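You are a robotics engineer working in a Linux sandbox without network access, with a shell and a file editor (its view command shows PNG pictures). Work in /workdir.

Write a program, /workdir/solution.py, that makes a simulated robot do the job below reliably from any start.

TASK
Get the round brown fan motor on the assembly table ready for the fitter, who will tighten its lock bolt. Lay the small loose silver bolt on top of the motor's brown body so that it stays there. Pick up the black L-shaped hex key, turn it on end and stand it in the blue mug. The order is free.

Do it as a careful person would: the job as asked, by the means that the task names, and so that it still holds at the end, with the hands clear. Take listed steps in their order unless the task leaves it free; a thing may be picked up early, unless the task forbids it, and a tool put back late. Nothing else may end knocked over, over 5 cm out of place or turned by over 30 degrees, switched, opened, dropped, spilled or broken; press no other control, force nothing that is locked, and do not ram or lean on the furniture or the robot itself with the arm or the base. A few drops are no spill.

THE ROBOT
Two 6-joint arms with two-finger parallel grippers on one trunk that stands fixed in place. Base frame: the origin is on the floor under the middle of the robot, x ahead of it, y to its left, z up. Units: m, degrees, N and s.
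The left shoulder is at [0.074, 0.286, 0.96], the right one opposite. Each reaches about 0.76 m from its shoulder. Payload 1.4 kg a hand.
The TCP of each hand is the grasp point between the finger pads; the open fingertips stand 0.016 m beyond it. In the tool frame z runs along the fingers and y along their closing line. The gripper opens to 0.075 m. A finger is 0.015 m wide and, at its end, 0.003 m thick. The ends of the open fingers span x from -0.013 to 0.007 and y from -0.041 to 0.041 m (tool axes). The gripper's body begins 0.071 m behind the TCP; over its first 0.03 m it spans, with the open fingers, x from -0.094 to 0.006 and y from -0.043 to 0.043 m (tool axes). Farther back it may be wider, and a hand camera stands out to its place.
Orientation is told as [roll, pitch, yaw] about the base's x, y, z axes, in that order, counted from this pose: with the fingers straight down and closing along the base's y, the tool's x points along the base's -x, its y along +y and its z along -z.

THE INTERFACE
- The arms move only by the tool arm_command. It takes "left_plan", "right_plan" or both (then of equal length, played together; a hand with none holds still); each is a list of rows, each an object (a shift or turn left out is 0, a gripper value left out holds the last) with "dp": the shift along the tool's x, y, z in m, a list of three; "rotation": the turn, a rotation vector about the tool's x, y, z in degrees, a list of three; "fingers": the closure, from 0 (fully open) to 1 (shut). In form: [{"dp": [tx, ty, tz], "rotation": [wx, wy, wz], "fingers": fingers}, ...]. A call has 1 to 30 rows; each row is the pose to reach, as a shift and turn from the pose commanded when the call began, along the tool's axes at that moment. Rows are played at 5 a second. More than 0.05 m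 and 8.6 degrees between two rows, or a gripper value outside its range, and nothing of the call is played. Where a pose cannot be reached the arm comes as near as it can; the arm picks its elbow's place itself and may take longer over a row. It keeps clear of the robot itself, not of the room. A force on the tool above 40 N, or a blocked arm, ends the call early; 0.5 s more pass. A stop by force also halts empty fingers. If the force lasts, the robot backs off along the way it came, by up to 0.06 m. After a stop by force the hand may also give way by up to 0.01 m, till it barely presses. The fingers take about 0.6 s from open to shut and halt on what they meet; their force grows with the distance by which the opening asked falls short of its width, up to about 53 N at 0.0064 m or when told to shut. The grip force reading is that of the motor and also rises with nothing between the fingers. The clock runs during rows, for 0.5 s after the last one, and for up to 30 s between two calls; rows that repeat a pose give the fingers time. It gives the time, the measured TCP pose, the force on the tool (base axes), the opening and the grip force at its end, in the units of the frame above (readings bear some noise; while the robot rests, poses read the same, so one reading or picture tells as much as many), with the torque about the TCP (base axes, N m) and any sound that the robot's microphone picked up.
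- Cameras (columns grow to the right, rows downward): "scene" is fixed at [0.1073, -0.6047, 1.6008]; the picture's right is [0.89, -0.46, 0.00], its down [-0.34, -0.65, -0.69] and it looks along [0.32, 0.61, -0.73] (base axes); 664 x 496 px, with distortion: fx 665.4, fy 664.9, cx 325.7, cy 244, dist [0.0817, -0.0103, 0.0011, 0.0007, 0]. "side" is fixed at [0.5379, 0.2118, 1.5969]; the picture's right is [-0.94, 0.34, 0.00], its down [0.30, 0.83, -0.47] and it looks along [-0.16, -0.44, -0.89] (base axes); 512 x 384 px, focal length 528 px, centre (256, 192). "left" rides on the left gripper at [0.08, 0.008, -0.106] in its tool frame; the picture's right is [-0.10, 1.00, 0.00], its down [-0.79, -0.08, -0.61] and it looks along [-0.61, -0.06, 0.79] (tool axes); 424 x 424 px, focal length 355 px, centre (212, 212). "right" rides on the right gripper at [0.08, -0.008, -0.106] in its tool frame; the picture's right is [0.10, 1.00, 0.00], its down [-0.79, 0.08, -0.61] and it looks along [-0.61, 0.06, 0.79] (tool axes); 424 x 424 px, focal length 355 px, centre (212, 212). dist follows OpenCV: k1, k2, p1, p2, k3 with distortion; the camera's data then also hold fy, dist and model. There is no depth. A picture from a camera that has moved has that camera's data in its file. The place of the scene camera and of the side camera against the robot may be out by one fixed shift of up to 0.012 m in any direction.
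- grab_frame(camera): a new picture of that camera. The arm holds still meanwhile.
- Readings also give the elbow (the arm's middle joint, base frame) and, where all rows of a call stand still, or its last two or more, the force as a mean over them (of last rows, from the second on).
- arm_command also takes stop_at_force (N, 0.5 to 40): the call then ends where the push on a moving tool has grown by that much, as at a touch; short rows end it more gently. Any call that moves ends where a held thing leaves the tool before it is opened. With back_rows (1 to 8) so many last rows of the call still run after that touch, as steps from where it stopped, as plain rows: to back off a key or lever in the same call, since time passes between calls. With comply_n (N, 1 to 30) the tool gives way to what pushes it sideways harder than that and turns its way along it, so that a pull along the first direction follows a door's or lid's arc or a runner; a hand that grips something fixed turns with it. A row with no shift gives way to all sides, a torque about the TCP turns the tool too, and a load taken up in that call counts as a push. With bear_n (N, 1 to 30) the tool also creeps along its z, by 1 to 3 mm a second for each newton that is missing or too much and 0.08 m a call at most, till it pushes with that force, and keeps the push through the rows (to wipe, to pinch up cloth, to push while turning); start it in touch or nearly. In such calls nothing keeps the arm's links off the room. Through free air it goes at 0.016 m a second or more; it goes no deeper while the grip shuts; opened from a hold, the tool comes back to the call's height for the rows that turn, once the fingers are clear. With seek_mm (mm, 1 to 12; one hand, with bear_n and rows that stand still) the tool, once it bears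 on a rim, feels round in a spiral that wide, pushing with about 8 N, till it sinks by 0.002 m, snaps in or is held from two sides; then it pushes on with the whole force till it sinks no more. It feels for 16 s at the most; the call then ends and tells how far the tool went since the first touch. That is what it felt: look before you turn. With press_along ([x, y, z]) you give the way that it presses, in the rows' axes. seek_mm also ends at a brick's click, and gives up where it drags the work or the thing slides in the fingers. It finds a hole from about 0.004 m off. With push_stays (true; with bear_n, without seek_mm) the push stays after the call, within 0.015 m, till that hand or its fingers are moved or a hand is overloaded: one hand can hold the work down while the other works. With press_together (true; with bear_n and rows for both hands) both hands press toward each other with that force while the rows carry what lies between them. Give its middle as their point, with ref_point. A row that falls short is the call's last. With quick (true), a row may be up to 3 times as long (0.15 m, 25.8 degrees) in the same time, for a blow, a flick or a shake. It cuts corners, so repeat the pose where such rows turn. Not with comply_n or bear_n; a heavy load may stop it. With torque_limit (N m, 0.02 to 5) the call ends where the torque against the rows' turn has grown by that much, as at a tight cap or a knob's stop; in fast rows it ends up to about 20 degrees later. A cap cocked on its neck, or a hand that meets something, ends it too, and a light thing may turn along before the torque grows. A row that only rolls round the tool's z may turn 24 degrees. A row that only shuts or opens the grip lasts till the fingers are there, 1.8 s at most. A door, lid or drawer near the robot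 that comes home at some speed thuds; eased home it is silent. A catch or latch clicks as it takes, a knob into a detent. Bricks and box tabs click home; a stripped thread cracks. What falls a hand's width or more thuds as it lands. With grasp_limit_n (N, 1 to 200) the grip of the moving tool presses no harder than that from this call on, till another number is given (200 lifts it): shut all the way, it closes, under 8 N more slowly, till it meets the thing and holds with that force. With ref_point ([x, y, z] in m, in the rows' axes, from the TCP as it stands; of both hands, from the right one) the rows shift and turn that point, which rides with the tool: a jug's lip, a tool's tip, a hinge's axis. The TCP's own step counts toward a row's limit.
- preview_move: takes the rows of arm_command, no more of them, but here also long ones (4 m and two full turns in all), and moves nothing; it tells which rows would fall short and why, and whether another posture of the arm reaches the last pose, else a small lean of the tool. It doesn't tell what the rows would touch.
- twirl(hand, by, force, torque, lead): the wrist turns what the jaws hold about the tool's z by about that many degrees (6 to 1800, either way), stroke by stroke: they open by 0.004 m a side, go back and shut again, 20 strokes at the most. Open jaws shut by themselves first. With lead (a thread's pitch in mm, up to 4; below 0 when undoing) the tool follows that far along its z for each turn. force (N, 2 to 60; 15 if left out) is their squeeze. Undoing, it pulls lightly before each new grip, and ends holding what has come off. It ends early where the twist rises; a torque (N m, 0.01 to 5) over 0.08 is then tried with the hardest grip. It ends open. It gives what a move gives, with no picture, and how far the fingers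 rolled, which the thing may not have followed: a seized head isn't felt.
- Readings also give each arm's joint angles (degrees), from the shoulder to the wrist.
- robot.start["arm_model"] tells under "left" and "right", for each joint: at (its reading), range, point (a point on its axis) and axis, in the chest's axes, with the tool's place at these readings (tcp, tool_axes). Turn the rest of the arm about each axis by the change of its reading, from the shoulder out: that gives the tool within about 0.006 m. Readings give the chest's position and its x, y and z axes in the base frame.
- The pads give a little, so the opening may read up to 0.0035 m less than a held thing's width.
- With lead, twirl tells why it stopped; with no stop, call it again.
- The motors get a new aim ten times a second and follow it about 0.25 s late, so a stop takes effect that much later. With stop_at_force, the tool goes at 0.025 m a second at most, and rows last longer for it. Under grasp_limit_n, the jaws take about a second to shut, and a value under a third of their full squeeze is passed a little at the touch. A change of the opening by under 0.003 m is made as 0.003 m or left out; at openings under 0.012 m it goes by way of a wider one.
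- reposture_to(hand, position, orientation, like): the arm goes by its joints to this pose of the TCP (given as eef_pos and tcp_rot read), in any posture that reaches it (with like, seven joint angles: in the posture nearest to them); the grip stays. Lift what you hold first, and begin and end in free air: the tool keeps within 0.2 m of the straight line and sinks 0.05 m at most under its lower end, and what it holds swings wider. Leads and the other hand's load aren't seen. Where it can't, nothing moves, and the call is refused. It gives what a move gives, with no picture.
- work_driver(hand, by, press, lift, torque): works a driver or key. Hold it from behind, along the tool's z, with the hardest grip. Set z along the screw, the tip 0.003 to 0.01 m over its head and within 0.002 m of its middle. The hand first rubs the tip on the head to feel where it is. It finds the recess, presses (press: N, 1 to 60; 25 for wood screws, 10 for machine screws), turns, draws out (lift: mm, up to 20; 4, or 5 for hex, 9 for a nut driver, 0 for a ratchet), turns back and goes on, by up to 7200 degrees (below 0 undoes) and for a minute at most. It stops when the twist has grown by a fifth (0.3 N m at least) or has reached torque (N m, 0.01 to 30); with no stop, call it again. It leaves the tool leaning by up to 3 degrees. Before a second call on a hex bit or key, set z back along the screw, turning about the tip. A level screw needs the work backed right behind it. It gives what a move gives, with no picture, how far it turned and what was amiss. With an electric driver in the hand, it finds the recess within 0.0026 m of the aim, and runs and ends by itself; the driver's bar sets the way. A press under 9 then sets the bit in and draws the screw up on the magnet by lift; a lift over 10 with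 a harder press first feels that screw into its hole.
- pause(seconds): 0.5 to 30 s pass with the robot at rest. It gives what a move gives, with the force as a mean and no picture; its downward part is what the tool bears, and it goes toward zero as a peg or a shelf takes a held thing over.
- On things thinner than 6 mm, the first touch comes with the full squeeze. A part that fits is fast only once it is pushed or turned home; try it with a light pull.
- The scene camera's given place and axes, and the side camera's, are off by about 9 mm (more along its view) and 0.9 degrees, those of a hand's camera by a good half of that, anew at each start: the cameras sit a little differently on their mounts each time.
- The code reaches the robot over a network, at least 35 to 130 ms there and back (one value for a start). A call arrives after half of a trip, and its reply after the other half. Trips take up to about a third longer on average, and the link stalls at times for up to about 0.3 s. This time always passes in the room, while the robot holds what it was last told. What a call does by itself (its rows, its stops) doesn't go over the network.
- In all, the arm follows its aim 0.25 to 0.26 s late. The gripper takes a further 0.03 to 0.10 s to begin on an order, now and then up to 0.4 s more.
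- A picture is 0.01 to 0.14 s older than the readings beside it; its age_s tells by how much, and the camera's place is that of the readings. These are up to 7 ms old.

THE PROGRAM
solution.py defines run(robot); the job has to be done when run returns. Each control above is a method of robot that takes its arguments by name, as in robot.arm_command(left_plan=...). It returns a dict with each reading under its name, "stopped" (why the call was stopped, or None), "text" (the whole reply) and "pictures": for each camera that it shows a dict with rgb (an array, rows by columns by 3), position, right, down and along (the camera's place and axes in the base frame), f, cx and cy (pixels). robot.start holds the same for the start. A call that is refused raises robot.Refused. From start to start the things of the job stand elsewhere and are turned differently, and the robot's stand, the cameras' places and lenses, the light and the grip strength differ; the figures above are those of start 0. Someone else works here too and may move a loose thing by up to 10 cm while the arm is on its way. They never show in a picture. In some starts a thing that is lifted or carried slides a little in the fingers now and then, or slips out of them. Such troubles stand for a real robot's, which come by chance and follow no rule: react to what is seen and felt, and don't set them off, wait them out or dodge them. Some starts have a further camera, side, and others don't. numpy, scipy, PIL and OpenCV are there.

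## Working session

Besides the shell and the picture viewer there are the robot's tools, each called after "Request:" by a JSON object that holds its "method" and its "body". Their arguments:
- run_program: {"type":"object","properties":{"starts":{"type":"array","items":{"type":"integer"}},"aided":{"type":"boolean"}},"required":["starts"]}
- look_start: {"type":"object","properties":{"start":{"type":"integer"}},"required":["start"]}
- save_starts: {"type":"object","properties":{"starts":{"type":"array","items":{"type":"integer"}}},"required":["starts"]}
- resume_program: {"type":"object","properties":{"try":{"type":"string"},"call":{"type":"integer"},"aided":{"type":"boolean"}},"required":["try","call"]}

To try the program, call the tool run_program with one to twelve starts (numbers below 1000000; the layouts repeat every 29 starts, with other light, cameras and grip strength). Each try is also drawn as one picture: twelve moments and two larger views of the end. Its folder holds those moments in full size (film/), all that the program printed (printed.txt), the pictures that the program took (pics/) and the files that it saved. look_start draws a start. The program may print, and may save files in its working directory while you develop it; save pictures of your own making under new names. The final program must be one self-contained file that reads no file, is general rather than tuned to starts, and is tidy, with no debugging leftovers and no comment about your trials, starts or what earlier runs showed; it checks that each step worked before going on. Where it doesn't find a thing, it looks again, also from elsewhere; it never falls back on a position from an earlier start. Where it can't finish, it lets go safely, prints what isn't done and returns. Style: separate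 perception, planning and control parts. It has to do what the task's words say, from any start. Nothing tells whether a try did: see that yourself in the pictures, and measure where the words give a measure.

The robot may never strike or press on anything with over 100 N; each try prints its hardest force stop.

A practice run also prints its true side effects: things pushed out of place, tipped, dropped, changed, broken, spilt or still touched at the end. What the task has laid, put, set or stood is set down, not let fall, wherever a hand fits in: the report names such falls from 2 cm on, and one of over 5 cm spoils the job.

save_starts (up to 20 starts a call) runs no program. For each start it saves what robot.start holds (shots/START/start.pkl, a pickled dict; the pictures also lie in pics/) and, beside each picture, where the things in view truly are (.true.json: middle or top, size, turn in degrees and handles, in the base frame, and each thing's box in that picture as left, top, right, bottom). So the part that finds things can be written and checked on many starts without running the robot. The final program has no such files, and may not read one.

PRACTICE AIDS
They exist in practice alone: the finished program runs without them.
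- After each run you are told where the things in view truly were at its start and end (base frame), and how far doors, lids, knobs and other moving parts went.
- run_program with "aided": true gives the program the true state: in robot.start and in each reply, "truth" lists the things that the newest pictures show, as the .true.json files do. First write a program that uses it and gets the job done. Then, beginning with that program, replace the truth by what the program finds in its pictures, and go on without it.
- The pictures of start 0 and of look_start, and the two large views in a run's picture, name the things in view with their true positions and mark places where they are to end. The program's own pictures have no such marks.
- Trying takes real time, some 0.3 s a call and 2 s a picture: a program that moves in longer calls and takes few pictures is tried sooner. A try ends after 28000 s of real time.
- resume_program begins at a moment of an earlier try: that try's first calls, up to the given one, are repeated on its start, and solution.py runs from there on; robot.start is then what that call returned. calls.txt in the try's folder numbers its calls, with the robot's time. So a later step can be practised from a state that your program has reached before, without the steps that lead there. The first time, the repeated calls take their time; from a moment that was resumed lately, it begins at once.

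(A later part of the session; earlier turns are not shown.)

```bash
cd /workdir && cat src/20_perception.py
```

```text
# ---------------------------------------------------------------------------
# Perception
# ---------------------------------------------------------------------------
@dataclass
class Thing:
    """Something seen in a picture.

    place is the foot of the motor's or mug's axis, the corner of the key or the
    middle of the bolt. heading points along the key's long leg, the bolt's shank
    or the mug's handle; side tells on which side the key's short leg lies. marks
    are points of the thing's own frame with their pixels, and distance is that of
    the first mark from the camera, where the thing's size tells it.
    """
    name: str
    place: np.ndarray
    heading: float = None
    side: int = 1
    score: float = 0.0
    marks: list = field(default_factory=list)
    distance: float = None


def middle_of(thing):
    return thing.place + KEY_LONG / 2 * level(thing.heading) if thing.name == "key" else thing.place


def points_of(thing):
    """Points along the lying key, from the corner to the tip and then along the short leg, or along the bolt."""
    if thing.name == "bolt":
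        along, across = np.linspace(-0.013, 0.013, 3), np.zeros(3)
    else:
        along, across = np.r_[np.linspace(0.0, KEY_LONG, 6), 0, 0], np.r_[np.zeros(6), 0.5, 1] * KEY_SHORT * thing.side
    heading = np.asarray(thing.heading)[..., None]
    return thing.place[..., None, :] + along[:, None] * level(heading) + across[:, None] * level(heading + 90.0)


def seen_anew(thing, old, new):
    """Where a thing is if the camera that saw it was truly the new one."""
    height = thing.marks[0][0] if thing.distance else np.zeros(3)
    ends = thing.place + height + [np.zeros(3), 0.03 * level(thing.heading or 0.0)]
    rays = (ends - old.position) @ old.axes @ new.axes.T
    if thing.distance:
        return replace(thing, place=new.position + rays[0] - height)
    ends = new.position + rays * (thing.place[2] - new.position[2]) / rays[:, 2:]
    return replace(thing, place=ends[0], heading=bearing(ends[1] - ends[0]))


class View:
    """A colour-balanced picture with its camera and the pixels that the hand leaves free."""

    def __init__(self, rgb, camera, hidden=None):
        self.camera = camera
        self.free = np.ones(rgb.shape[:2], np.float32)
        if hidden is not None:
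            self.free[hidden] = 0.0
        colour = rgb.astype(np.float32)
        top, bottom = colour.max(2), colour.min(2)
        grey = (top - bottom < 0.3 * top) & (top > 55) & (top < 245) & (self.free > 0)
        if grey.sum() > 500:
            tint = np.median(colour[grey] / colour[grey].mean(1, keepdims=True), axis=0)
            colour /= tint
        self.colour = colour
        self.light = colour.max(2)
        smooth = cv2.GaussianBlur(colour, (0, 0), 0.8)
        red, green, blue = smooth.transpose(2, 0, 1)
        self.redness = (red - green) / (red + green + 10)
        self.blueness = (blue - np.maximum(red, green)) / (blue + red + 10)
        self.tinted = (smooth.max(2) - smooth.min(2)) / (smooth.max(2) + 10)

    def at_pixels(self, image, pixels):
        flat = pixels.reshape(-1, 2)
        values = ndimage.map_coordinates(image, [flat[:, 1], flat[:, 0]], order=1, mode="constant")
        return values.reshape(pixels.shape[:-1])

    def at(self, image, points):
        return self.at_pixels(image, self.camera.project(points))

    def pixel_size(self, point):
        return float(self.camera.depth(point) / self.camera.focal[0])


class PlanView:
    """A view resampled on a level grid; the first index runs along heading, the second to its left."""

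    def __init__(self, view, origin, extent, step, heading=0.0):
        self.step = step
        self.first, self.second = (np.arange(low, high + step / 2, step) for low, high in extent)
        self.points = (origin + self.first[:, None, None] * level(heading)
                       + self.second[None, :, None] * level(heading + 90.0))
        self.pixels = np.clip(view.camera.project(self.points), -1e4, 1e4).astype(np.float32)
        self.free = self.of(view.free, cv2.BORDER_CONSTANT) > 0.99

    def of(self, image, border=cv2.BORDER_REPLICATE):
        return cv2.remap(image, self.pixels[..., 0], self.pixels[..., 1], cv2.INTER_LINEAR, borderMode=border)

    def cells(self, length):
        """The odd number of cells nearest to a length."""
        return 2 * int(length / self.step / 2) + 1

    def disc(self, diameter):
        return cv2.getStructuringElement(cv2.MORPH_ELLIPSE, (self.cells(diameter),) * 2)

    def lookup(self, image, cells):
        index = np.rint(cells).astype(int)
        return image[np.clip(index[..., 0], 0, image.shape[0] - 1), np.clip(index[..., 1], 0, image.shape[1] - 1)]


def search_area(view, height, step, near, radius):
    """Plan view of the whole work area, or of the surroundings of a place."""
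    if near is None:
        return PlanView(view, UP * (TABLE_Z + height), WORK_AREA, step)
    return PlanView(view, np.array([near[0], near[1], TABLE_Z + height]), [(-radius, radius)] * 2, step)


def in_work_area(points):
    low, high = np.transpose(WORK_AREA)
    return ((points[..., :2] >= low) & (points[..., :2] <= high)).all(-1)


def table_like(view, plan):
    """Cells that are as pale and colourless as the bare table."""
    light, plain = plan.of(view.light), (plan.of(view.tinted) < 0.13) & plan.free
    if plain.sum() < 50:
        return plain
    usual = np.percentile(light[plain], 65)
    return plain & (light > 0.55 * usual) & (light < 1.6 * usual)


def pattern(along, across, angles, step):
    """Cell offsets of a set of points, for each of the angles."""
    along, across = np.broadcast_arrays(np.asarray(along, float), np.asarray(across, float))
    return (along.ravel()[:, None] * level(angles)[:, None, :2]
            + across.ravel()[:, None] * level(angles + 90.0)[:, None, :2]) / step


# --- fingers ---------------------------------------------------------------
def finger_outline(opening, side):
    """Outline of one finger as the hand camera sees it, in the tool frame."""
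    outline = np.array([[-0.085, 0.0, -0.060], [-0.051, 0.0, -0.046], [-0.037, 0.0, -0.036],
                        [-0.017, 0.0, 0.0], [-0.004, 0.0, 0.0143], [0.006, 0.0004, 0.016],
                        [0.006, 0.003, 0.016], [0.0055, 0.0082, -0.010], [0.0055, 0.020, -0.038],
                        [0.0055, 0.030, -0.062], [-0.040, 0.060, -0.090]])
    return (outline + [0.0, opening / 2, 0.0]) * [1, side, 1]


def fingertip(side):
    return np.array([TIP_X[1], side * (FULL_OPENING / 2 + TIP_HALF_THICKNESS), TIP_Z])


def hand_mask(mount, opening, shape, margin):
    """Pixels hidden by the fingers and the gripper's body; mount is the camera in the tool frame."""
    mask = np.zeros(shape, np.uint8)
    for side in (-1, 1):
        cv2.fillPoly(mask, [np.rint(mount.project(finger_outline(opening, side))).astype(np.int32)], 1)
    body = np.array([[-0.002, -0.2, -0.058], [-0.002, 0.2, -0.058], [0.0, 0.2, -0.11], [0.0, -0.2, -0.11]])
    cv2.fillPoly(mask, [np.rint(mount.project(body)).astype(np.int32)], 1)
    return cv2.dilate(mask, cv2.getStructuringElement(cv2.MORPH_ELLIPSE, (2 * margin + 1,) * 2)) > 0


def find_fingertip(rgb, mount, side):
    """Pixel of the tip of a fully open finger, or None where it does not stand out."""
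    light = np.log(cv2.GaussianBlur(rgb.max(2).astype(np.float32), (0, 0), 0.6) + 10)
    size, apex, reach, fine = 45, np.array([22, 10]), 42, 8
    expected = mount.project(fingertip(side))
    corners = mount.project(finger_outline(FULL_OPENING, side)) - expected + apex
    shape = np.zeros((size * fine, size * fine), np.float32)
    cv2.fillPoly(shape, [np.rint((corners + 0.5) * fine - 0.5).astype(np.int32)], 1.0)
    shape = cv2.resize(shape, (size, size), interpolation=cv2.INTER_AREA)
    left, top = np.maximum(np.rint(expected).astype(int) - apex - reach, 0)
    match = cv2.matchTemplate(light[top:top + size + 2 * reach, left:left + size + 2 * reach], 1.0 - shape,
                              cv2.TM_CCOEFF_NORMED)
    _, best, _, (u, v) = cv2.minMaxLoc(match[1:-1, 1:-1])
    if best < 0.91:
        return None
    nudge = [(line[0] - line[2]) / (2 * (line[0] - 2 * line[1] + line[2]) - 1e-9)
             for line in (match[v + 1, u:u + 3], match[v:v + 3, u + 1])]
    return np.array([left + u + 1, top + v + 1]) + apex + nudge


# --- motor and mug ---------------------------------------------------------
def outline_of(camera, points, count):
    """Evenly spread points on the outline of a convex body, with outward normals in the picture."""
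    pixels = camera.project(points)
    hull = cv2.convexHull(pixels.astype(np.float32), returnPoints=False)[:, 0]
    hull = np.r_[hull, hull[0]]
    sides = np.diff(pixels[hull], axis=0)
    lengths = np.linalg.norm(sides, axis=1) + 1e-9
    run = np.r_[0.0, np.cumsum(lengths)]
    stations = (np.arange(count) + 0.5) * run[-1] / count
    index = np.searchsorted(run, stations) - 1
    share = ((stations - run[index]) / lengths[index])[:, None]
    normals = sides[index, ::-1] * [1, -1] / lengths[index, None]
    return points[hull[index]] * (1 - share) + points[hull[index + 1]] * share, normals


@dataclass
class Contour:
    """Points of a thing where an image falls outwards (order 1) or has a dark line (order 2)."""
    points: np.ndarray
    normals: np.ndarray
    image: np.ndarray
    least: float
    order: int = 1

    def search(self, view, reach):
        """Offset of the best match along each normal, whether it is a clear one, and whether the point is in sight."""
        offsets = np.arange(-reach - 2.5, reach + 2.51, 0.5)
        track = view.camera.project(self.points)[:, None] + self.normals[:, None] * offsets[None, :, None]
        free = ndimage.minimum_filter1d(view.at_pixels(view.free, track), 11, axis=1) > 0.99
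        match = (ndimage.gaussian_filter1d(view.at_pixels(self.image, track), 2.0, axis=1, order=self.order)
                 * (-5.0) ** self.order * free)
        peak = 5 + np.argmax((match * (1 - 0.4 * (offsets / (reach + 2.5)) ** 2))[:, 5:-5], axis=1)
        before, at, after = (match[np.arange(len(match)), peak + k] for k in (-1, 0, 1))
        nudge = np.clip((before - after) / np.minimum(2 * (before - 2 * at + after), -1e-9), -0.5, 0.5)
        return offsets[peak] + 0.5 * nudge, (at > self.least) & (before > 0) & (after > 0), free[:, len(offsets) // 2]


def motor_contours(view, place):
    body = np.concatenate([ring(radius, height) for radius, height in MOTOR_PROFILE]) + place
    excess = view.colour[..., 0] - view.colour[..., 1]
    inside = view.at(excess, place + ring(0.05, 0.055, 24))
    return [Contour(*outline_of(view.camera, body, 90), excess / max(np.percentile(inside, 70), 8.0), 0.2)]


def mug_contours(view, place):
    """The blue wall against the table, and the black bead of the rim."""
    body = np.concatenate([ring(radius, height) for radius, height in MUG_PROFILE]) + place
    points, normals = outline_of(view.camera, body, 70)
    low = points[:, 2] < place[2] + MUG_PROFILE[-1][1] - 0.004
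    wall = Contour(points[low], normals[low], (view.colour[..., 2] - view.colour[..., 0]) / 60.0, 0.12)
    points, normals = outline_of(view.camera, place + ring(RIM_RADIUS, RIM_HEIGHT), 60)
    sight = view.camera.position - points
    shown = (sight[:, 2] > 0.01) | (((points - place) * sight)[:, :2].sum(1) > 0)
    return [wall, Contour(points[shown], normals[shown], np.log(view.light + 15), 0.3, 2)]


def fit_round_thing(view, name, place):
    """Move the motor or the mug till its contours match the picture; its score is the share of them that do."""
    contours_of, middle = (motor_contours, UP * 0.035) if name == "motor" else (mug_contours, UP * 0.045)
    pixel, prior = view.pixel_size(place + middle), np.diag(1 / np.array([0.05, 0.05, 0.008]) ** 2)
    for reach in (0.016, 0.010, 0.006, 0.003, 0.003):
        if view.camera.depth(place + middle) < 0.06:
            return None
        reach = max(reach / pixel, 2.5)
        found = [(contour.points, contour.normals, *contour.search(view, reach)) for contour in contours_of(view, place)]
        points, normals, offsets, strong, seen = map(np.concatenate, zip(*found))
        if strong.sum() < 12:
            return None
        pixels = view.camera.project(points)
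        slope = np.column_stack([((view.camera.project(points + 1e-4 * axis) - pixels) * normals).sum(1) / 1e-4
                                 for axis in np.eye(3)])
        shift, tolerance = np.zeros(3), max(reach / 4, 0.7)
        for _ in range(6):
            weight = strong / (1 + ((offsets - slope @ shift) / tolerance) ** 2) / 4
            shift = np.linalg.solve(slope.T @ (slope * weight[:, None]) + prior,
                                    slope.T @ (weight * offsets) + prior @ UP * (TABLE_Z - place[2]))
        place = place + shift
    matched = strong & (np.abs(offsets - slope @ shift) < max(1.2, 0.0015 / pixel))
    if abs(place[2] - TABLE_Z) > 0.04:
        return None
    return Thing(name, place, score=float(matched.sum() / (0.6 * seen.sum() + 0.4 * len(seen))),
                 marks=[(middle, view.camera.project(place + middle))],
                 distance=float(np.linalg.norm(place + middle - view.camera.position)))


def find_round_thing(view, name, painted, radius, near, search):
    """The motor or the mug: a patch of its paint of the right size, then the fit of its outline."""
    plan = search_area(view, 0.04, 0.004, near, search + 0.1)
    paint = ((plan.of(painted.astype(np.float32)) > 0.5) & plan.free).astype(np.float32)
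    inner, apart, outer = (cv2.filter2D(paint, -1, plan.disc(2 * radius + margin).astype(np.float32),
                                        borderType=cv2.BORDER_CONSTANT) for margin in (0.0, 0.10, 0.18))
    cover = (inner - (outer - apart)) / plan.disc(2 * radius).sum()
    starts = [] if near is None else [np.r_[near[:2], TABLE_Z]]
    for _ in range(2):
        cell = np.unravel_index(np.argmax(cover), cover.shape)
        if cover[cell] > 0.06:
            cv2.circle(cover, (int(cell[1]), int(cell[0])), plan.cells(1.5 * radius), 0.0, -1)
            spot = np.r_[plan.points[cell][:2], TABLE_Z]
            starts += [spot + step * level(bearing(spot - view.camera.position)) for step in (0.0, 0.02, -0.02)]
    fits = [fit_round_thing(view, name, start) for start in starts]
    return max(filter(None, fits), key=lambda thing: thing.score, default=None)


def find_motor(view, near=None, search=0.15):
    return find_round_thing(view, "motor", view.redness > 0.09, MOTOR_RADIUS, near, search)


def find_mug(view, near=None, search=0.15):
    return find_round_thing(view, "mug", view.blueness > 0.15, MUG_RADIUS, near, search)


# --- hex key ---------------------------------------------------------------
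def find_key(view, near=None, search=0.2):
    """The key lying on the table: a thin dark L with pale table on both sides."""
    plan = search_area(view, KEY_RADIUS, 0.0015, near, search)
< truncated lines 296-331 >
...0.0004, heading)
    light = plan.of(view.light)
    flank = np.minimum(light[:, :4].mean(1), light[:, -4:].mean(1))
    dark = np.clip((0.75 - light / (flank[:, None] + 1)) / 0.25, 0, 1)
    width = dark.sum(1) * plan.step
    clear = plan.free.all(1) & (flank > 0.6 * np.percentile(flank, 80))
    solid = clear & (width > 0.003) & (width < 0.011)
    used = solid & (plan.first < length - 0.006)
    if used.sum() < 12:
        return None
    middle = (dark @ plan.second) / (dark.sum(1) + 1e-9)
    for _ in range(3):
        slant, offset = np.polyfit(plan.first[used], middle[used], 1)
        misses = np.abs(middle - slant * plan.first - offset)
        used &= misses < max(0.0004, 2.5 * np.median(misses[used]))
    point, heading = corner + offset * level(heading + 90.0), heading + np.degrees(np.arctan(slant))
    last = np.flatnonzero(solid & (misses < 0.002)).max(initial=0)
    if last + 12 >= len(width) or not clear[last - 5:last + 12].all() or width[last + 6:last + 12].max() > 0.001:
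        return point, heading, None
    reach = plan.first[last - 5] + plan.step * (np.minimum(width[last - 5:last + 12] / np.median(width[used]), 1).sum() - 0.5)
    sight = point + reach * level(heading) - view.camera.position
    reach -= 0.6 * KEY_RADIUS * abs(sight @ level(heading) / sight[2])
    return point, heading, point + reach * level(heading)


def follow_key(view, key):
    """The key near where it was, from its long leg and from those of its ends that are in sight."""
    for _ in range(2):
        long_leg = trace_leg(view, key.place, key.heading, KEY_LONG)
        if long_leg is None:
            return None
        point, heading, tip = long_leg
        short_leg = trace_leg(view, key.place, heading + 90.0 * key.side, KEY_SHORT)
        marks = []
        if short_leg:
            middle = short_leg[0] + 0.018 * level(short_leg[1])
            corner = point + ((middle - point) @ level(heading)) * level(heading)
            marks.append((np.zeros(3), view.camera.project(corner)))
        else:
            corner = point if tip is None else tip - KEY_LONG * level(heading)
        if tip is not None and abs(gap(tip, corner) / KEY_LONG - 1) < 0.12:
            marks.append((np.array([KEY_LONG, 0.0, 0.0]), view.camera.project(tip)))
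        key = replace(key, place=corner, heading=wrap(heading), marks=marks)
    return key


# --- bolt ------------------------------------------------------------------
def contrast_map(view, plan):
    """How much each cell differs in brightness from its wider surroundings."""
    light = plan.of(view.colour).mean(2)
    usual = cv2.medianBlur(np.clip(light, 0, 255).astype(np.uint8), plan.cells(0.03)).astype(np.float32)
    return np.abs(light - usual) / (usual + 10)


def find_bolt(view, near=None, search=0.15):
    """The bolt lying on the table: a short, colourless bar of shine and shade from which no edge runs on."""
    plan = search_area(view, BOLT_AXIS_HEIGHT, 0.0015, near, search)
    contrast = cv2.blur(contrast_map(view, plan), (3, 3)) * plan.free
    metal = np.clip((contrast - 0.04) / 0.14, 0, 1) * (plan.of(view.tinted) < 0.22)
    table = np.where(plan.free, table_like(view, plan) * np.clip((0.27 - contrast) / 0.2, 0, 1), 0.7)
    anchors = np.argwhere((cv2.blur(metal, (plan.cells(0.012),) * 2) > 0.2) & in_work_area(plan.points)
                          & (cv2.blur(table, (plan.cells(0.06),) * 2) > 0.45))
    if len(anchors) == 0:
        return None
    anchors = anchors[::1 + len(anchors) // 5000]
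    angles, along = np.arange(0.0, 180.0, 10.0), np.linspace(-0.015, 0.015, 7)
    bar = plan.lookup(metal, anchors[:, None, None] + pattern(along[:, None], [-0.0015, 0.0015], angles, plan.step))
    bar = 0.6 * bar.mean(2) + 0.4 * np.sort(bar, axis=2)[..., :5].mean(2)
    angles, bar = angles[bar.argmax(1)], bar.max(1)

    def values(image, along, across):
        return plan.lookup(image, anchors[:, None] + pattern(along, across, angles, plan.step))

    light = plan.of(view.light)
    in_sight = ndimage.minimum_filter(plan.free, 5)
    edges = ndimage.gaussian_gradient_magnitude(np.log(light + 10), 1.0) * in_sight
    fence = ring(1.0, 0.0, 80)[:, :2].T * [[0.031], [0.019]]
    running_on = values(edges, *fence).max(1) / (values(cv2.dilate(edges, np.ones((5, 5))), along, 0).mean(1) + 1e-6)
    black = values(light < 0.42 * np.median(light[table > 0.45]), along, 0).mean(1)
    alone = values(table, *fence).mean(1) ** 3 * np.clip((0.55 - running_on) / 0.3, 0, 1)
    scores = bar * alone * (1 - 0.6 * black) * np.where(values(in_sight, *fence).all(1), 1.0, 0.55)
    best = int(np.argmax(scores))
    if scores[best] < 0.25:
        return None
    return refine_bolt(view, Thing("bolt", plan.points[tuple(anchors[best])], angles[best], score=float(scores[best])))[0]


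def bolt_outline(camera, place, heading):
    """Points on the outline of a lying bolt, with their outward normals in the picture."""
    circle = ring(1.0, 0.0, 12)[:, [2, 0, 1]]
    axes = turn([0, 0, heading]) @ turn([0, 4.0, 0])
    neck = BOLT_HEAD_LENGTH - BOLT_LENGTH / 2
    parts = []
    for ends, radius, count in (((-BOLT_LENGTH / 2, neck), BOLT_HEAD_RADIUS, 26),
                                ((neck, BOLT_LENGTH / 2), BOLT_SHANK_RADIUS, 44)):
        body = np.concatenate([circle * radius + [end, 0, 0] for end in ends]) @ axes.T + place
        parts.append((*outline_of(camera, body, count), cv2.convexHull(camera.project(body).astype(np.float32))))
    points, normals = [], []
    for (own, normal, _), (_, _, other) in zip(parts, parts[::-1]):
        outside = [cv2.pointPolygonTest(other, tuple(map(float, pixel)), False) < 0 for pixel in camera.project(own)]
        points.append(own[outside])
        normals.append(normal[outside])
    return np.concatenate(points), np.concatenate(normals)


def refine_bolt(view, bolt):
    """Shift, turn and scale the bolt's outline onto the outermost sharp edges; its shadow has only soft ones.

    Gives the bolt and how well the outline fits (0 to 1).
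    """
    light = np.log(cv2.GaussianBlur(view.colour.mean(2), (0, 0), 0.8) + 10)
    slopes = [cv2.Sobel(light, cv2.CV_32F, *order, scale=0.125) for order in ((1, 0), (0, 1))]
    slopes = [(slope - cv2.GaussianBlur(slope, (0, 0), 2.0)) * view.free for slope in slopes]
    beyond = max(0.002 / view.pixel_size(bolt.place), 4.0)

    def sharpness(pixels, normals):
        across = sum(view.at_pixels(slope, pixels) * normals[:, k] for k, slope in enumerate(slopes))
        return np.tanh(np.abs(across) / 0.025)

    def best_near(place, heading, scale, steps, swing, growth):
        shifts = np.column_stack(combinations(steps, steps, [0.0]))
        best = (-1.0,)
        for angle in heading + swing:
            points, normals = bolt_outline(view.camera, place, angle)
            axis = np.diff(view.camera.project(place + [np.zeros(3), 0.01 * level(angle)]), axis=0)[0]
            weights = 1 + 2 * (normals @ axis) ** 2 / (axis @ axis)      # its ends are few points
            for size in scale * growth:
                pixels = view.camera.project(place + size * (points - place) + shifts[:, None])
                fits = (sharpness(pixels, normals) - sharpness(pixels + beyond * normals, normals)) @ weights / weights.sum()
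                best = max(best, (fits.max(), tuple(place + shifts[np.argmax(fits)]), angle, size))
        return best

    rough = [best_near(bolt.place, bolt.heading + flip, 1.0, np.linspace(-0.005, 0.005, 15), np.linspace(-24.0, 24.0, 15),
                       np.array([0.95, 1.0, 1.05])) for flip in (0.0, 180.0)]
    fit, place, heading, _ = max(best_near(np.array(place), heading, size, np.linspace(-0.0009, 0.0009, 7),
                                           np.linspace(-2.0, 2.0, 5), np.array([0.975, 1.0, 1.025]))
                                 for _, place, heading, size in rough)
    place = np.array(place)
    return replace(bolt, place=place, heading=wrap(heading), marks=[(np.zeros(3), view.camera.project(place))]), fit


# --- furniture -------------------------------------------------------------
def post_evidence(view, feet):
    """For each place, how much the view shows a pale bar with two upright edges standing there."""
    sight = (feet - view.camera.position) * [1, 1, 0]
    sight /= np.linalg.norm(sight, axis=1, keepdims=True)
    across = np.cross(UP, sight)
    half_width = POST_SIDE / 2 * np.abs(across).sum(1, keepdims=True)
    light = np.log(cv2.GaussianBlur(view.colour.mean(2), (0, 0), 0.8) + 10)
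    slope = np.dstack([cv2.Sobel(light, cv2.CV_32F, *order, scale=0.125) * view.free for order in ((1, 0), (0, 1))])
    pale = ((view.tinted < 0.25) & (view.light > 0.5 * np.percentile(view.light, 70))).astype(np.float32)

    def at(image, points):
        pixels = np.clip(view.camera.project(points), -1e4, 1e4).astype(np.float32)
        return cv2.remap(image, pixels, None, cv2.INTER_LINEAR)

    def bar(heights):
        """How well both edges show at these heights, how pale it is between them, and how much is in sight."""
        axis = feet + heights[:, None, None] * UP
        upward = view.camera.project(axis + 0.01 * UP) - view.camera.project(axis)
        normal = upward[..., ::-1] * [1, -1] / (np.linalg.norm(upward, axis=-1, keepdims=True) + 1e-9)
        seen, sides = at(view.free, axis), []
        for side in (-1, 1):
            steep = np.max([np.abs((at(slope, axis + side * across * (half_width + play)) * normal).sum(-1))
                            for play in np.linspace(-0.003, 0.003, 5)], axis=0)
            sides.append((np.clip((steep - 0.008) / 0.025, 0, 1) * seen).sum(0) / (seen.sum(0) + 0.3))
        return np.minimum(*sides), (at(pale, axis) * seen).sum(0) / (seen.sum(0) + 1e-9), seen.mean(0)

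    low, low_pale, low_seen = bar(np.linspace(0.008, 0.05, 5))
    high, high_pale, high_seen = bar(np.linspace(0.06, 0.26, 11))
    below = bar(np.linspace(-0.06, -0.025, 4))[0]
    return 0.6 * high * high_pale * np.minimum(high_seen / 0.3, 1) + 0.4 * low * low_pale * low_seen * (1 - below)


def find_post(views):
    """The shelf's post, where the evidence of all views meets."""
    feet = np.column_stack(combinations(*(np.arange(low, high, 0.004) for low, high in POST_AREA), [TABLE_Z]))
    scores = sum((post_evidence(view, feet) for view in views), np.zeros(len(feet)))
    best = int(np.argmax(scores))
    return Thing("post", feet[best], score=float(scores[best])) if scores[best] > 0.6 else None


def find_bare_table(view):
    """Cells in the middle of a stretch of bare table."""
    plan = search_area(view, 0.0, 0.005, None, None)
    return plan.points[cv2.blur(table_like(view, plan).astype(np.float32), (plan.cells(0.06),) * 2) > 0.85]


def find_tote(view, mug):
    """Cells of the table under the big blue tote: blue is seen both at their foot and at the tote's height."""
    blue = cv2.morphologyEx((view.blueness > 0.15).astype(np.float32), cv2.MORPH_CLOSE, np.ones((5, 5))) * view.free
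    foot, top = (search_area(view, height, 0.015, None, None) for height in (0.02, TOTE_HEIGHT - 0.02))
    cells = foot.points[(foot.of(blue) > 0.5) & (top.of(blue) > 0.5) & foot.free & top.free]
    return cells if mug is None else cells[np.linalg.norm((cells - mug.place)[:, :2], axis=1) > 0.13]


def follow(view, thing):
    """The thing as a close view shows it, if it is still about where it was."""
    if thing.name == "key":
        return follow_key(view, thing)
    if thing.name == "bolt":
        seen, fit = refine_bolt(view, thing)
        return seen if fit > 0.25 else None
    seen = fit_round_thing(view, thing.name, thing.place)
    return seen if seen and seen.score > 0.25 and gap(seen.place, thing.place) < 0.02 else None


FINDERS = {"motor": find_motor, "mug": find_mug, "key": find_key, "bolt": find_bolt}
LEAST_SCORE = {"motor": 0.4, "mug": 0.4, "key": 0.7, "bolt": 0.5}      # where the thing is expected
SURE_SCORE = {"motor": 0.55, "mug": 0.5, "key": 0.8, "bolt": 0.65}        # anywhere on the table


# --- results ---------------------------------------------------------------
def silhouette(view, points):
    """Pixels that a convex body with these corners covers."""
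    mask = np.zeros(view.free.shape, np.float32)
    return cv2.fillConvexPoly(mask, cv2.convexHull(np.rint(view.camera.project(points)).astype(np.int32)), 1.0)


def bolt_on_motor(view, motor):
    """How clearly a thin colourless bar of the bolt's length lies on the paint of the motor's top (0 to 1)."""
    plan = PlanView(view, motor.place + UP * (MOTOR_HEIGHT + BOLT_AXIS_HEIGHT), [(-0.07, 0.07)] * 2, 0.001)
    redness = plan.of(view.redness)
    paint = np.maximum(cv2.morphologyEx(redness, cv2.MORPH_CLOSE, plan.disc(0.021)), 0.04)
    body = silhouette(view, motor.place + np.concatenate([ring(radius - 0.006, height - 0.003) for radius, height in MOTOR_PROFILE]))
    shaft = silhouette(view, motor.place + np.r_[ring(SHAFT_RADIUS + 0.003, MOTOR_HEIGHT), ring(SHAFT_RADIUS + 0.003, SHAFT_HEIGHT)])
    bare = np.clip((0.6 - redness / paint) / 0.3, 0, 1) * plan.of(body * (1 - shaft)) * plan.free
    anchors = np.argwhere((bare > 0.2) & (np.hypot(plan.first[:, None], plan.second) < MOTOR_FLAT_RADIUS))
    if len(anchors) == 0:
        return 0.0
    bar = pattern(np.linspace(-0.016, 0.016, 17)[:, None], [-0.001, 0.001], np.arange(0.0, 180.0, 6.0), plan.step)
    return float(plan.lookup(bare, anchors[:, None, None] + bar).mean(2).max())


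def behind_mug_wall(view, ends):
    """Whether the mug's blue wall hides a bar with these ends, wherever it is below the rim."""
    bar = np.linspace(*ends, 60)
    bar = bar[bar[:, 2] < TABLE_Z + MUG_HEIGHT - 0.012]
    strips = bar + np.array([-0.010, 0.0, 0.010])[:, None, None] * view.camera.axes[:, 0]
    free = view.at(view.free, strips)
    blue = (view.at(view.blueness, strips) > 0.12) * free
    return bool((blue.sum(1) > 0.5 * free.sum(1)).all())


def key_in_mug(view, mug):
    """How clearly a thin dark line runs down from the rim into the mug's pale inside (0 to 1)."""
    tops, feet = ring(RIM_RADIUS - 0.005, RIM_HEIGHT - 0.002, 120), np.r_[np.zeros((1, 3)), ring(0.02, 0.0, 8)]
    shares = np.linspace(0.0, 0.5, 20)[:, None, None, None]
    lines = mug.place + tops[:, None] + shares * (feet + UP * MUG_FLOOR - tops[:, None])
    sight = view.camera.position - lines
    at_mouth = lines + sight * (mug.place[2] + MUG_HEIGHT - lines[..., 2:]) / sight[..., 2:]
    shown = view.at(view.free, lines) * (np.linalg.norm((at_mouth - mug.place)[..., :2], axis=-1) < RIM_RADIUS - 0.007)
    across = np.cross(lines[-1] - lines[0], sight[0])
    across /= np.linalg.norm(across, axis=-1, keepdims=True)
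    light = np.log(cv2.GaussianBlur(view.colour[..., 0], (0, 0), 0.8) + 10)
    flanks = np.minimum(view.at(light, lines - 0.005 * across), view.at(light, lines + 0.005 * across))
    dark = np.clip((flanks - view.at(light, lines) - 0.15) / 0.4, 0, 1)
    return float(((dark * shown).sum(0) / np.maximum(shown.sum(0), 8)).max())
```

```bash
cd /workdir && cat src/30_calibration.py src/dev_tail.py tr.sh; ls runs | tail -12; cat sv.py kc.py
```

```text
# ---------------------------------------------------------------------------
# Calibration
# ---------------------------------------------------------------------------
@dataclass
class Reading:
    """The tool as the motors read it, and how it shifts and turns with each joint."""
    point: np.ndarray
    axes: np.ndarray
    shift_slope: np.ndarray
    turn_slope: np.ndarray


class ArmModel:
    """Turns one arm's readings into true poses, given the errors of its joints and of its camera's mount.

    Each method takes the errors found so far, or an array of other sets of errors.
    """
    JOINTS, MOUNT_TURN, MOUNT_SHIFT, STAND_SHIFT = slice(0, 6), slice(6, 9), slice(9, 12), slice(12, 15)
    SPREAD = np.repeat([0.8, 1.6, 2.4, 0.5, 0.005, 0.002], [3, 2, 1, 3, 3, 3])

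    def __init__(self, mount):
        self.given_mount = mount
        self.errors = np.zeros(len(self.SPREAD))
        self.fingertips, self.touches = {}, []

    def mount(self, errors=None):
        errors = self.errors if errors is None else errors
        return self.given_mount.placed(self.given_mount.position + errors[..., self.MOUNT_SHIFT],
                                       turn(errors[..., self.MOUNT_TURN]) @ self.given_mount.axes)

    def tool(self, reading, errors=None):
        """True TCP and tool axes at a reading."""
        errors = self.errors if errors is None else errors
        joints = errors[..., self.JOINTS]
        return (reading.point + turned(reading.shift_slope, joints) + errors[..., self.STAND_SHIFT],
                turn(turned(reading.turn_slope, joints)) @ reading.axes)

    def as_read(self, true):
        """TCP and tool axes that the motors read when the tool is truly there."""
        return self.tool(true, -self.errors)

    def camera(self, reading, errors=None):
        point, axes = self.tool(reading, errors)
        mount = self.mount(errors)
        return mount.placed(point + turned(axes, mount.position), axes @ mount.axes)

    def residuals(self, errors):
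        yield errors / self.SPREAD
        for side, pixels in self.fingertips.items():
            yield (self.mount(errors).project(fingertip(side)) - np.median(pixels, axis=0)) / 0.7
        for reading in self.touches:
            point, axes = self.tool(reading, errors)
            yield (point[:, 2:] + (axes[:, 2] @ FINGER_ENDS.T).min(1, keepdims=True) - TABLE_Z) / 0.0012


class Calibration:
    """Fits the errors of both arms to all that is known so far.

    That is where the fingertips show in the pictures, where the fingers have
    touched the table, and that a resting thing is in one place from all viewpoints.
    """
    MISFIT_OF_MOVED_THING = 16.0

    def __init__(self, models):
        self.models = list(models)
        self.sightings, self.rests, self.last_rest = [], np.zeros((0, 3)), {}
        self.misfit = 0.0

    def add_fingertip(self, model, side, pixel):
        model.fingertips.setdefault(side, []).append(pixel)
        self.fit()

    def add_touch(self, model, reading):
        model.touches.append(reading)
        self.fit()

    def add_sighting(self, model, reading, thing):
        """Take in a sighting; one that does not fit the earlier ones means that the thing has moved."""
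        values, misfit = self.values, self.misfit
        if thing.name in self.last_rest:
            self.sightings.append((model, reading, thing, self.last_rest[thing.name]))
            self.fit()
            if self.misfit < misfit + self.MISFIT_OF_MOVED_THING:
                return
            self.sightings.pop()
            self.values = values
        self.last_rest[thing.name] = len(self.rests)
        self.rests = np.r_[self.rests, [np.r_[thing.place[:2], thing.heading or 0.0]]]
        self.sightings.append((model, reading, thing, self.last_rest[thing.name]))
        self.fit()

    def forget(self, name):
        self.last_rest.pop(name, None)

    def placed(self, thing):
        """The thing at the place that fits all its sightings."""
        if thing.name not in self.last_rest:
            return thing
        return replace(thing, place=np.r_[self.rests[self.last_rest[thing.name], :2], thing.place[2]])

    @property
    def values(self):
        return np.concatenate([*(model.errors for model in self.models), self.rests.ravel()])

    @values.setter
    def values(self, values):
        errors, self.rests = self.split(values)
        for model in self.models:
            model.errors = errors[model]

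    def split(self, values):
        *errors, rests = np.split(values, len(ArmModel.SPREAD) * (1 + np.arange(len(self.models))), axis=-1)
        return dict(zip(self.models, errors)), rests.reshape(*values.shape[:-1], -1, 3)

    def residuals(self, values):
        """A row of residuals for each row of values."""
        errors, rests = self.split(values)
        parts = [((rests - self.rests) / [1.0, 1.0, 100.0]).reshape(len(values), -1)]
        for model in self.models:
            parts += model.residuals(errors[model])
        for model, reading, thing, rest in self.sightings:
            camera = model.camera(reading, errors[model])
            place = rests[:, rest] * [1, 1, 0] + UP * (TABLE_Z + REST_HEIGHT[thing.name])
            marks = [place + turned(turn(rests[:, rest] * UP), own) for own, _ in thing.marks]
            parts += [(camera.project(mark) - pixel) / 2.0 for mark, (_, pixel) in zip(marks, thing.marks)]
            if thing.distance:
                parts.append((np.linalg.norm(marks[0] - camera.position, axis=1, keepdims=True) / thing.distance - 1) / 0.015)
        return np.concatenate(parts, axis=1)

    def fit(self):
        scale = np.r_[np.tile(ArmModel.SPREAD, len(self.models)), np.tile([0.01, 0.01, 5.0], len(self.rests))]

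        def slopes(values):
            rows = self.residuals(np.r_[[values], values + np.diag(1e-4 * scale)])
            return (rows[1:] - rows[0]).T / (1e-4 * scale)

        result = least_squares(lambda values: self.residuals(values[None])[0], self.values, slopes,
                               x_scale=scale, loss="huber", f_scale=2.5, ftol=1e-4, max_nfev=25)
        self.values, self.misfit = result.x, 2 * result.cost
import sys, time, pickle; sys.path.insert(0,'/workdir')
import dev
_run=run; _T={}; _R=[None]; _shots=[]
def _true(T):
    for t in T or []:
        if 'centre' not in t: continue
        n=t['name']; c=np.array(t['centre']); y=t['yaw']
        if n=='fan motor': _T['motor']=(c*[1,1,0]+UP*.78,None,t)
        if n=='enamel mug': _T['mug']=((c-0.016*level(y))*[1,1,0]+UP*.78,y,t)
        if n=='hex key': _T['key']=(c+.0447*level(y)-.0152*level(y+90),y+180,t)
        if n=='mounting bolt': _T['bolt']=(c,y,t)
_f=open('trace.txt','w')
def _p(*a): print(len(_R[0].log)-1,*a,file=_f,flush=True)
def _ps(p): return f'({p.point[0]:.3f} {p.point[1]:.3f} {p.point[2]:.3f} y{p.yaw:.0f} l{p.lean:.0f})'
def _ts(t):
    if t is None: return 'None'
    s=f'{t.place.round(3)} h{t.heading or 0:.0f} s{t.score:.2f}'
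    if t.name in _T: s+=f' err{((t.place-_T[t.name][0])*1e3).round(0)}'
    return s
def _wrap(o,n,f):
    g=getattr(o,n) if not isinstance(o,dict) else o[n]
    def w(*a,**k):
        r=g(*a,**k); _true(_R[0].log[-1][2].get('truth')); f(r,*a,**k); return r
    if isinstance(o,dict): o[n]=w
    else: setattr(o,n,w)
def _gl(r,b,arm,name,near,search):
    _p('glance',arm.hand,name,_ts(r),_ps(arm.pose),f'mis{b.calibration.misfit:.0f} n{len(b.calibration.rests)} t{len(arm.model.fingertips)}')
    _keep(b.last_shot,name,r,near)
def _keep(s,name,r,near=None):
    c=s.arm.model; cam=c.camera(s.reading); m=c.mount()
    _shots.append(dict(i=len(_R[0].log)-1,name=name,rgb=s.rgb,cam=(cam.position,cam.axes,cam.focal,cam.centre),mount=(m.position,m.axes,m.focal,m.centre),opening=s.opening,near=near,found=r and (r.place,r.heading,r.score),hand=s.arm.hand,read=(s.reading.point,s.reading.axes),truth={k:v[:2] for k,v in _T.items()}))
_wrap(Bench,'glance',_gl)
_cf=Bench.confirm
def _cf2(b,arm,name):
    t=b.things[name]; r=None
    try: r=_cf(b,arm,name); return r
    finally:
        _true(_R[0].log[-1][2].get('truth'))
        _p('confirm',name,_ts(r),'shift',r and ((r.place-t.place)*1e3).round(1)); _keep(b.last_shot,name,r,(t.place,t.heading,t.side)); _shots[-1]['confirm']=1
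Bench.confirm=_cf2
def _sv(r,b):
    _p('survey',*[f'\n     {n} {_ts(t)}' for n,t in b.things.items()],'tote',len(b.tote),b.tote[:,1].max() if len(b.tote) else '')
    for s in b.survey_shots: _keep(s,'survey',None)
_wrap(Bench,'survey',_sv)
_wrap(Bench,'map_furniture',lambda r,b:_p('post',_ts(b.things.get('post'))))
_wrap(Arm,'move',lambda r,arm,g,**k:np.linalg.norm(arm.pose.point-g.point)>.022 and _p('MISS',arm.hand,_ps(g),_ps(arm.pose)))
_last=[None]
_wrap(Arm,'lower_to',lambda r,arm,p,h:(_last.__setitem__(0,p),_p('lower',_ps(p),'miss',((arm.pose.point-p.point)*1e3).round(1))))
def _fd(r,arm,floor):
    _p('feel',r,'miss',((arm.pose.point-_last[0].point)*1e3).round(1),'F',arm.force,'w',arm.opening)
    if EXTRA and arm.grip and r: rgb,rd=arm.picture(); _keep(Shot(arm,rgb,rd,arm.opening),'feel',None); _true(_R[0].log[-1][2].get('truth')); _p('   held',_tr(arm.grip.thing.name))
_wrap(Arm,'feel_down',_fd)
def _co(r,arm,g):
    _p('closed',arm.hand,g.thing.name,arm.opening,'rev',int(np.linalg.norm(g.load[0,:3])<.04),'worth',round(g.worth,2),_ps(g.pose))
_wrap(Arm,'close_on',_co)
def _tr(n): t=_T.get(n); return '' if t is None else [t[2].get(k) for k in('centre','yaw','tilt','foot_top_z')]
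for _c in CHORES: _wrap(_c,'evidence',lambda r,v,t,_n=_c.evidence.__name__:(_p(_n,round(r,2),_tr(_n[:_n.index('_')])),_shots[-1].update(name=_n,evidence=r)))
_wrap(globals(),'lay_on_table',lambda r,b,a,p,s:_p('laid on table',s.name,_ps(p)))
def _init(s,*a): Exception.__init__(s,*a); _p('SETBACK',*a)
Setback.__init__=_init
_wrap(globals(),'straddle',lambda r,b,a,g:_p('along',round(float((a.pose.point-grip_like(g,b.planner(a),b.things[g.thing.name]).pose.point)@level(r.pose.yaw))*1e3,1),g.thing.name))
def _bw(r,view,ends):
    bar=np.linspace(*ends,60); bar=bar[bar[:,2]<TABLE_Z+MUG_HEIGHT-.012]; st=bar+np.array([-.01,0,.01])[:,None,None]*view.camera.axes[:,0]
    f=view.at(view.free,st); _p('wall',r,f.sum(1).round(),((view.at(view.blueness,st)>.12)*f).sum(1).round(),_tr('key'))
_wrap(globals(),'behind_mug_wall',_bw)
EXTRA=False
def run(robot):
    _R[0]=dev.Rec(robot); _true(robot.start.get('truth')); t0=time.process_time()
    try: _run(_R[0])
    finally:
        _p('cpu',round(time.process_time()-t0)); pickle.dump(_shots,open('shots.pkl','wb'))
        for n,k,o in _R[0].log[1:]:
            if k.get('camera') in('left','right'): o['pictures']={}
        _R[0].save()
#!/bin/bash
# tr.sh runprefix [regex]: compact traces
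for d in runs/$1_start*; do echo "== ${d#runs/}"; grep -E "${2:-SETBACK|None|MISS|shifted|held|key_in|bolt_on|cpu|closed|confirm}" $d/trace.txt | cut -c1-150 | sed 's/  */ /g'; done
018_start202
018_start203
019_start184
019_start187
019_start195
019_start198
019_start216
019_start218
019_start224
019_start225
019_start228
019_start231
"sv.py ncols scale filter runs... : montage of kept shots with found marks"
import sys,pickle,lib,cv2,re
from core import *
def shots(run): return pickle.load(open(f'/workdir/runs/{run}/shots.pkl','rb'))
def view(d): return View(d['rgb'],Camera(*d['cam']),hand_mask(Camera(*d['mount']),d['opening'],(424,424),5))
def draw(im,cam,name,place,h):
    if name=='bolt': P=bolt_outline(cam,place,h)[0]
    elif name=='key': P=place+np.linspace(0,KEY_LONG,8)[:,None]*level(h)
    elif name in('motor','bolt_on_motor'): P=np.r_[ring(.0718,.032,24),ring(.008,.115,8)]+place
    else: P=np.r_[ring(RIM_RADIUS,RIM_HEIGHT,24),ring(.039,.002,12)]+place
    for u in cam.project(P): cv2.circle(im,tuple(np.rint(u).astype(int)),1,(255,0,0) if name in('key','bolt') else (0,255,0),-1)
if __name__=='__main__':
    ims=[]; sc=float(sys.argv[2])
    for run in sys.argv[4:]:
        for d in shots(run):
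            if not re.search(sys.argv[3],d['name']+str(d['i'])): continue
            im=d['rgb'].copy()
            if d['found']: draw(im,Camera(*d['cam']),d['name'],*d['found'][:2])
            im=cv2.resize(im,None,fx=sc,fy=sc,interpolation=cv2.INTER_AREA)
            cv2.putText(im,f"{run.split('start')[1]}:{d['i']} {d['name'][:6]} {d.get('evidence',d['found'][2] if d['found'] else 0):.2f}",(3,14),0,.5,(255,255,0),1); ims.append(im)
    lib.mont(ims,int(sys.argv[1]),'/workdir/view/a.png')
"kc.py runs: key confirm pictures, re-followed with the current code"
import sys,glob,sv,lib
from core import *
ims=[]
for r in sorted(sum((glob.glob(f'runs/{a}*') for a in sys.argv[2:]),[])):
    n=0
    for d in sv.shots(r[5:]):
        if d['name']!='key' or not d.get('confirm'): continue
        n+=1
        if n>int(sys.argv[1]): break
        v=sv.view(d); p,h,s=d['near']; t=follow(v,Thing('key',p,h,s)); im=d['rgb'].copy()
        im[v.free==0]=im[v.free==0]//2+np.array([0,40,0],np.uint8)
        for u in v.camera.project(points_of(Thing('key',p,h,s))): cv2.circle(im,tuple(np.rint(u).astype(int)),2,(0,0,255),-1)
        if t:
            for u in v.camera.project(points_of(t)): cv2.circle(im,tuple(np.rint(u).astype(int)),2,(255,0,0),-1)
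        cv2.putText(im,f"{r.split('start')[1]}:{d['i']} {len(t.marks) if t else None} {((t.place-p)*1e3).round(1)[:2] if t else ''}",(2,16),0,.6,(255,255,0),1); ims.append(cv2.resize(im,None,fx=.75,fy=.75,interpolation=cv2.INTER_AREA))
lib.mont(ims[:15],5,'view/a.png'); print(len(ims))
```

```bash
cd /workdir && cat runs/019_start198/trace.txt | cut -c1-170 | sed 's/  */ /g' | head -70; python3 kc.py 9 019_start198
```

```text
14 post [0.544 0.272 0.78 ] h0 s1.27
14 survey 
 motor [ 0.528 -0.015 0.783] h0 s0.97 err[-12. 0. 3.] 
 mug [0.52 0.196 0.784] h0 s1.00 err[-15. 4. 4.] 
 key [0.27 0.272 0.783] h-21 s0.64 err[-16. 1. 1.] 
 bolt [ 0.3 -0.136 0.784] h144 s1.00 err[3. 6. 0.] 
 post [0.544 0.272 0.78 ] h0 s1.27 tote 213 -0.46999999999999986
20 glance left mug [0.515 0.195 0.781] h0 s0.99 err[-20. 3. 1.] (0.420 0.212 0.951 y-12 l25) mis36 n2 t2
22 glance left key [0.266 0.275 0.783] h-20 s1.00 err[-21. 3. 1.] (0.267 0.257 0.925 y-10 l5) mis36 n3 t2
22 post [0.524 0.272 0.78 ] h0 s1.31
24 glance left key [0.263 0.273 0.783] h-20 s1.00 err[-24. 2. 1.] (0.289 0.257 0.867 y-20 l-0) mis39 n3 t2
27 lower (0.340 0.245 0.796 y-20 l-4) miss [ 0.3 1. 35. ]
28 SETBACK the key is no longer where it was
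28 confirm key None shift None
33 glance left mug [0.513 0.196 0.782] h0 s0.99 err[-22. 4. 2.] (0.408 0.214 0.942 y-13 l30) mis40 n3 t2
35 glance left key [0.289 0.334 0.783] h-13 s0.90 err[-26. 2. 1.] (0.246 0.239 0.920 y10 l11) mis40 n4 t2
35 post [0.52 0.272 0.78 ] h0 s1.28
38 glance left key [0.29 0.335 0.783] h-14 s1.00 err[-25. 3. 1.] (0.228 0.311 0.992 y5 l10) mis40 n4 t2
41 glance left key [0.289 0.334 0.783] h-13 s1.00 err[-26. 1. 1.] (0.332 0.263 0.844 y76 l35) mis41 n4 t2
44 lower (0.282 0.307 0.796 y77 l40) miss [ 3. 0.6 35. ]
45 SETBACK the key is no longer where it was
45 confirm key None shift None
50 glance left mug [0.512 0.197 0.781] h0 s0.99 err[-23. 5. 1.] (0.407 0.213 0.947 y-13 l31) mis42 n4 t2
53 glance left key [0.289 0.335 0.783] h-13 s1.00 err[-26. 3. 1.] (0.225 0.313 0.988 y4 l10) mis43 n4 t2
53 post [0.52 0.272 0.78 ] h0 s1.30
56 glance left mug [0.512 0.195 0.781] h0 s0.99 err[-23. 3. 1.] (0.406 0.214 0.942 y-13 l31) mis43 n4 t2
59 glance left key [0.289 0.335 0.783] h-14 s1.00 err[-26. 2. 1.] (0.224 0.314 0.987 y4 l10) mis44 n4 t2
59 post [0.52 0.272 0.78 ] h0 s1.31
61 glance left key [0.289 0.334 0.783] h-13 s1.00 err[-26. 2. 1.] (0.225 0.313 0.987 y5 l10) mis44 n4 t2
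64 glance left key [0.288 0.334 0.783] h-13 s1.00 err[-26. 1. 1.] (0.330 0.262 0.845 y77 l35) mis44 n4 t2
67 lower (0.282 0.307 0.796 y77 l40) miss [ 3.9 1.1 35.2]
68 SETBACK the key is no longer where it was
68 confirm key None shift None
73 glance left mug [0.512 0.197 0.781] h0 s0.99 err[-24. 5. 1.] (0.407 0.215 0.945 y-12 l31) mis45 n4 t2
76 glance left key [0.289 0.335 0.783] h-14 s1.00 err[-26. 2. 1.] (0.226 0.313 0.988 y4 l10) mis46 n4 t2
76 post [0.52 0.272 0.78 ] h0 s1.29
78 glance left key [0.289 0.335 0.783] h-13 s1.00 err[-26. 2. 1.] (0.223 0.313 0.987 y5 l10) mis46 n4 t2
81 glance left key [0.288 0.333 0.783] h-13 s1.00 err[-26. 0. 1.] (0.328 0.263 0.844 y77 l35) mis48 n4 t2
84 lower (0.282 0.306 0.796 y77 l40) miss [ 3.5 -0.2 35.3]
85 confirm key [0.286 0.333 0.783] h-10 s1.00 err[-29. 1. 1.] shift [-2.3 0.3 0. ]
89 lower (0.281 0.306 0.796 y80 l40) miss [1.2 0.9 4.4]
91 feel True miss [1.7 1. 0.6] F [-1.7 0.5 5.8] w 0.026
92 confirm key [0.286 0.329 0.783] h-13 s1.00 err[-29. -3. 1.] shift [-0.1 -3.6 0. ]
97 lower (0.278 0.301 0.796 y77 l40) miss [0.7 0.6 4.4]
99 feel True miss [0.6 0.5 0.5] F [-1. -1.7 6.2] w 0.026
100 confirm key [0.286 0.33 0.783] h-13 s1.00 err[-28. -2. 1.] shift [0.8 1.8 0. ]
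100 along -1.9 key
101 closed left key 0.0042 rev 1 worth -0.44 (0.280 0.302 0.797 y77 l40)
107 lower (0.343 0.195 0.796 y-10 l40) miss [ 1.9 -0.4 5.1]
109 feel True miss [10.4 -4.2 0.4] F [-0.9 -0.3 5.4] w 0.0042
112 laid on table key (0.343 0.195 0.796 y-10 l40)
114 glance left mug [0.512 0.197 0.781] h0 s0.99 err[-24. 5. 1.] (0.405 0.215 0.943 y-13 l31) mis49 n4 t2
116 glance left key [0.388 0.183 0.783] h-100 s1.00 err[-23. 3. 1.] (0.303 0.172 0.922 y-27 l10) mis49 n5 t2
116 post [0.52 0.272 0.78 ] h0 s1.28
118 glance left key [0.389 0.182 0.783] h-100 s1.00 err[-22. 2. 1.] (0.372 0.152 0.865 y-100 l0) mis50 n5 t2
121 lower (0.374 0.101 0.796 y-100 l-4) miss [ 2.5 -0.2 36.1]
122 confirm key [0.388 0.181 0.783] h-100 s1.00 err[-22. 1. 1.] shift [-0.2 -1.1 0. ]
126 lower (0.374 0.100 0.796 y-100 l-4) miss [1.2 1.6 5.4]
128 feel True miss [1.1 0.3 1. ] F [0. 0.1 5.3] w 0.0263
129 confirm key [0.389 0.181 0.783] h-101 s1.00 err[-21. 1. 1.] shift [0.9 0. 0. ]
129 along -0.4 key
130 closed left key 0.0042 rev 0 worth 0.43 (0.374 0.100 0.797 y-101 l-4)
133 glance left mug [0.513 0.195 0.781] h0 s0.81 err[-22. 3. 1.] (0.448 0.179 0.920 y7 l35) mis51 n5 t2
137 lower (0.509 0.208 0.870 y7 l74) miss [ 2.4 -0.1 87.2]
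140 feel False miss [ 1.8 -0.4 44.9] F [0.5 0. 2.4] w 0.0042
141 lower (0.509 0.208 0.870 y7 l74) miss [ 3.3 -1. 29.5]
143 lower (0.517 0.209 0.870 y7 l74) miss [ 3.7 -1. 12.7]
145 feel True miss [ 9.2 -3.3 0.2] F [-2.2 -0.5 3.6] w 0.0042
146 wall True [23. 23. 23.] [23. 23. 23.] [[0.557, 0.185, 0.831], -168.0, 81, [0.783, 0.879]]
152 glance left mug [0.512 0.197 0.781] h0 s0.94 err[-23. 5. 1.] (0.413 0.211 0.918 y-12 l40) mis52 n5 t2
8
```

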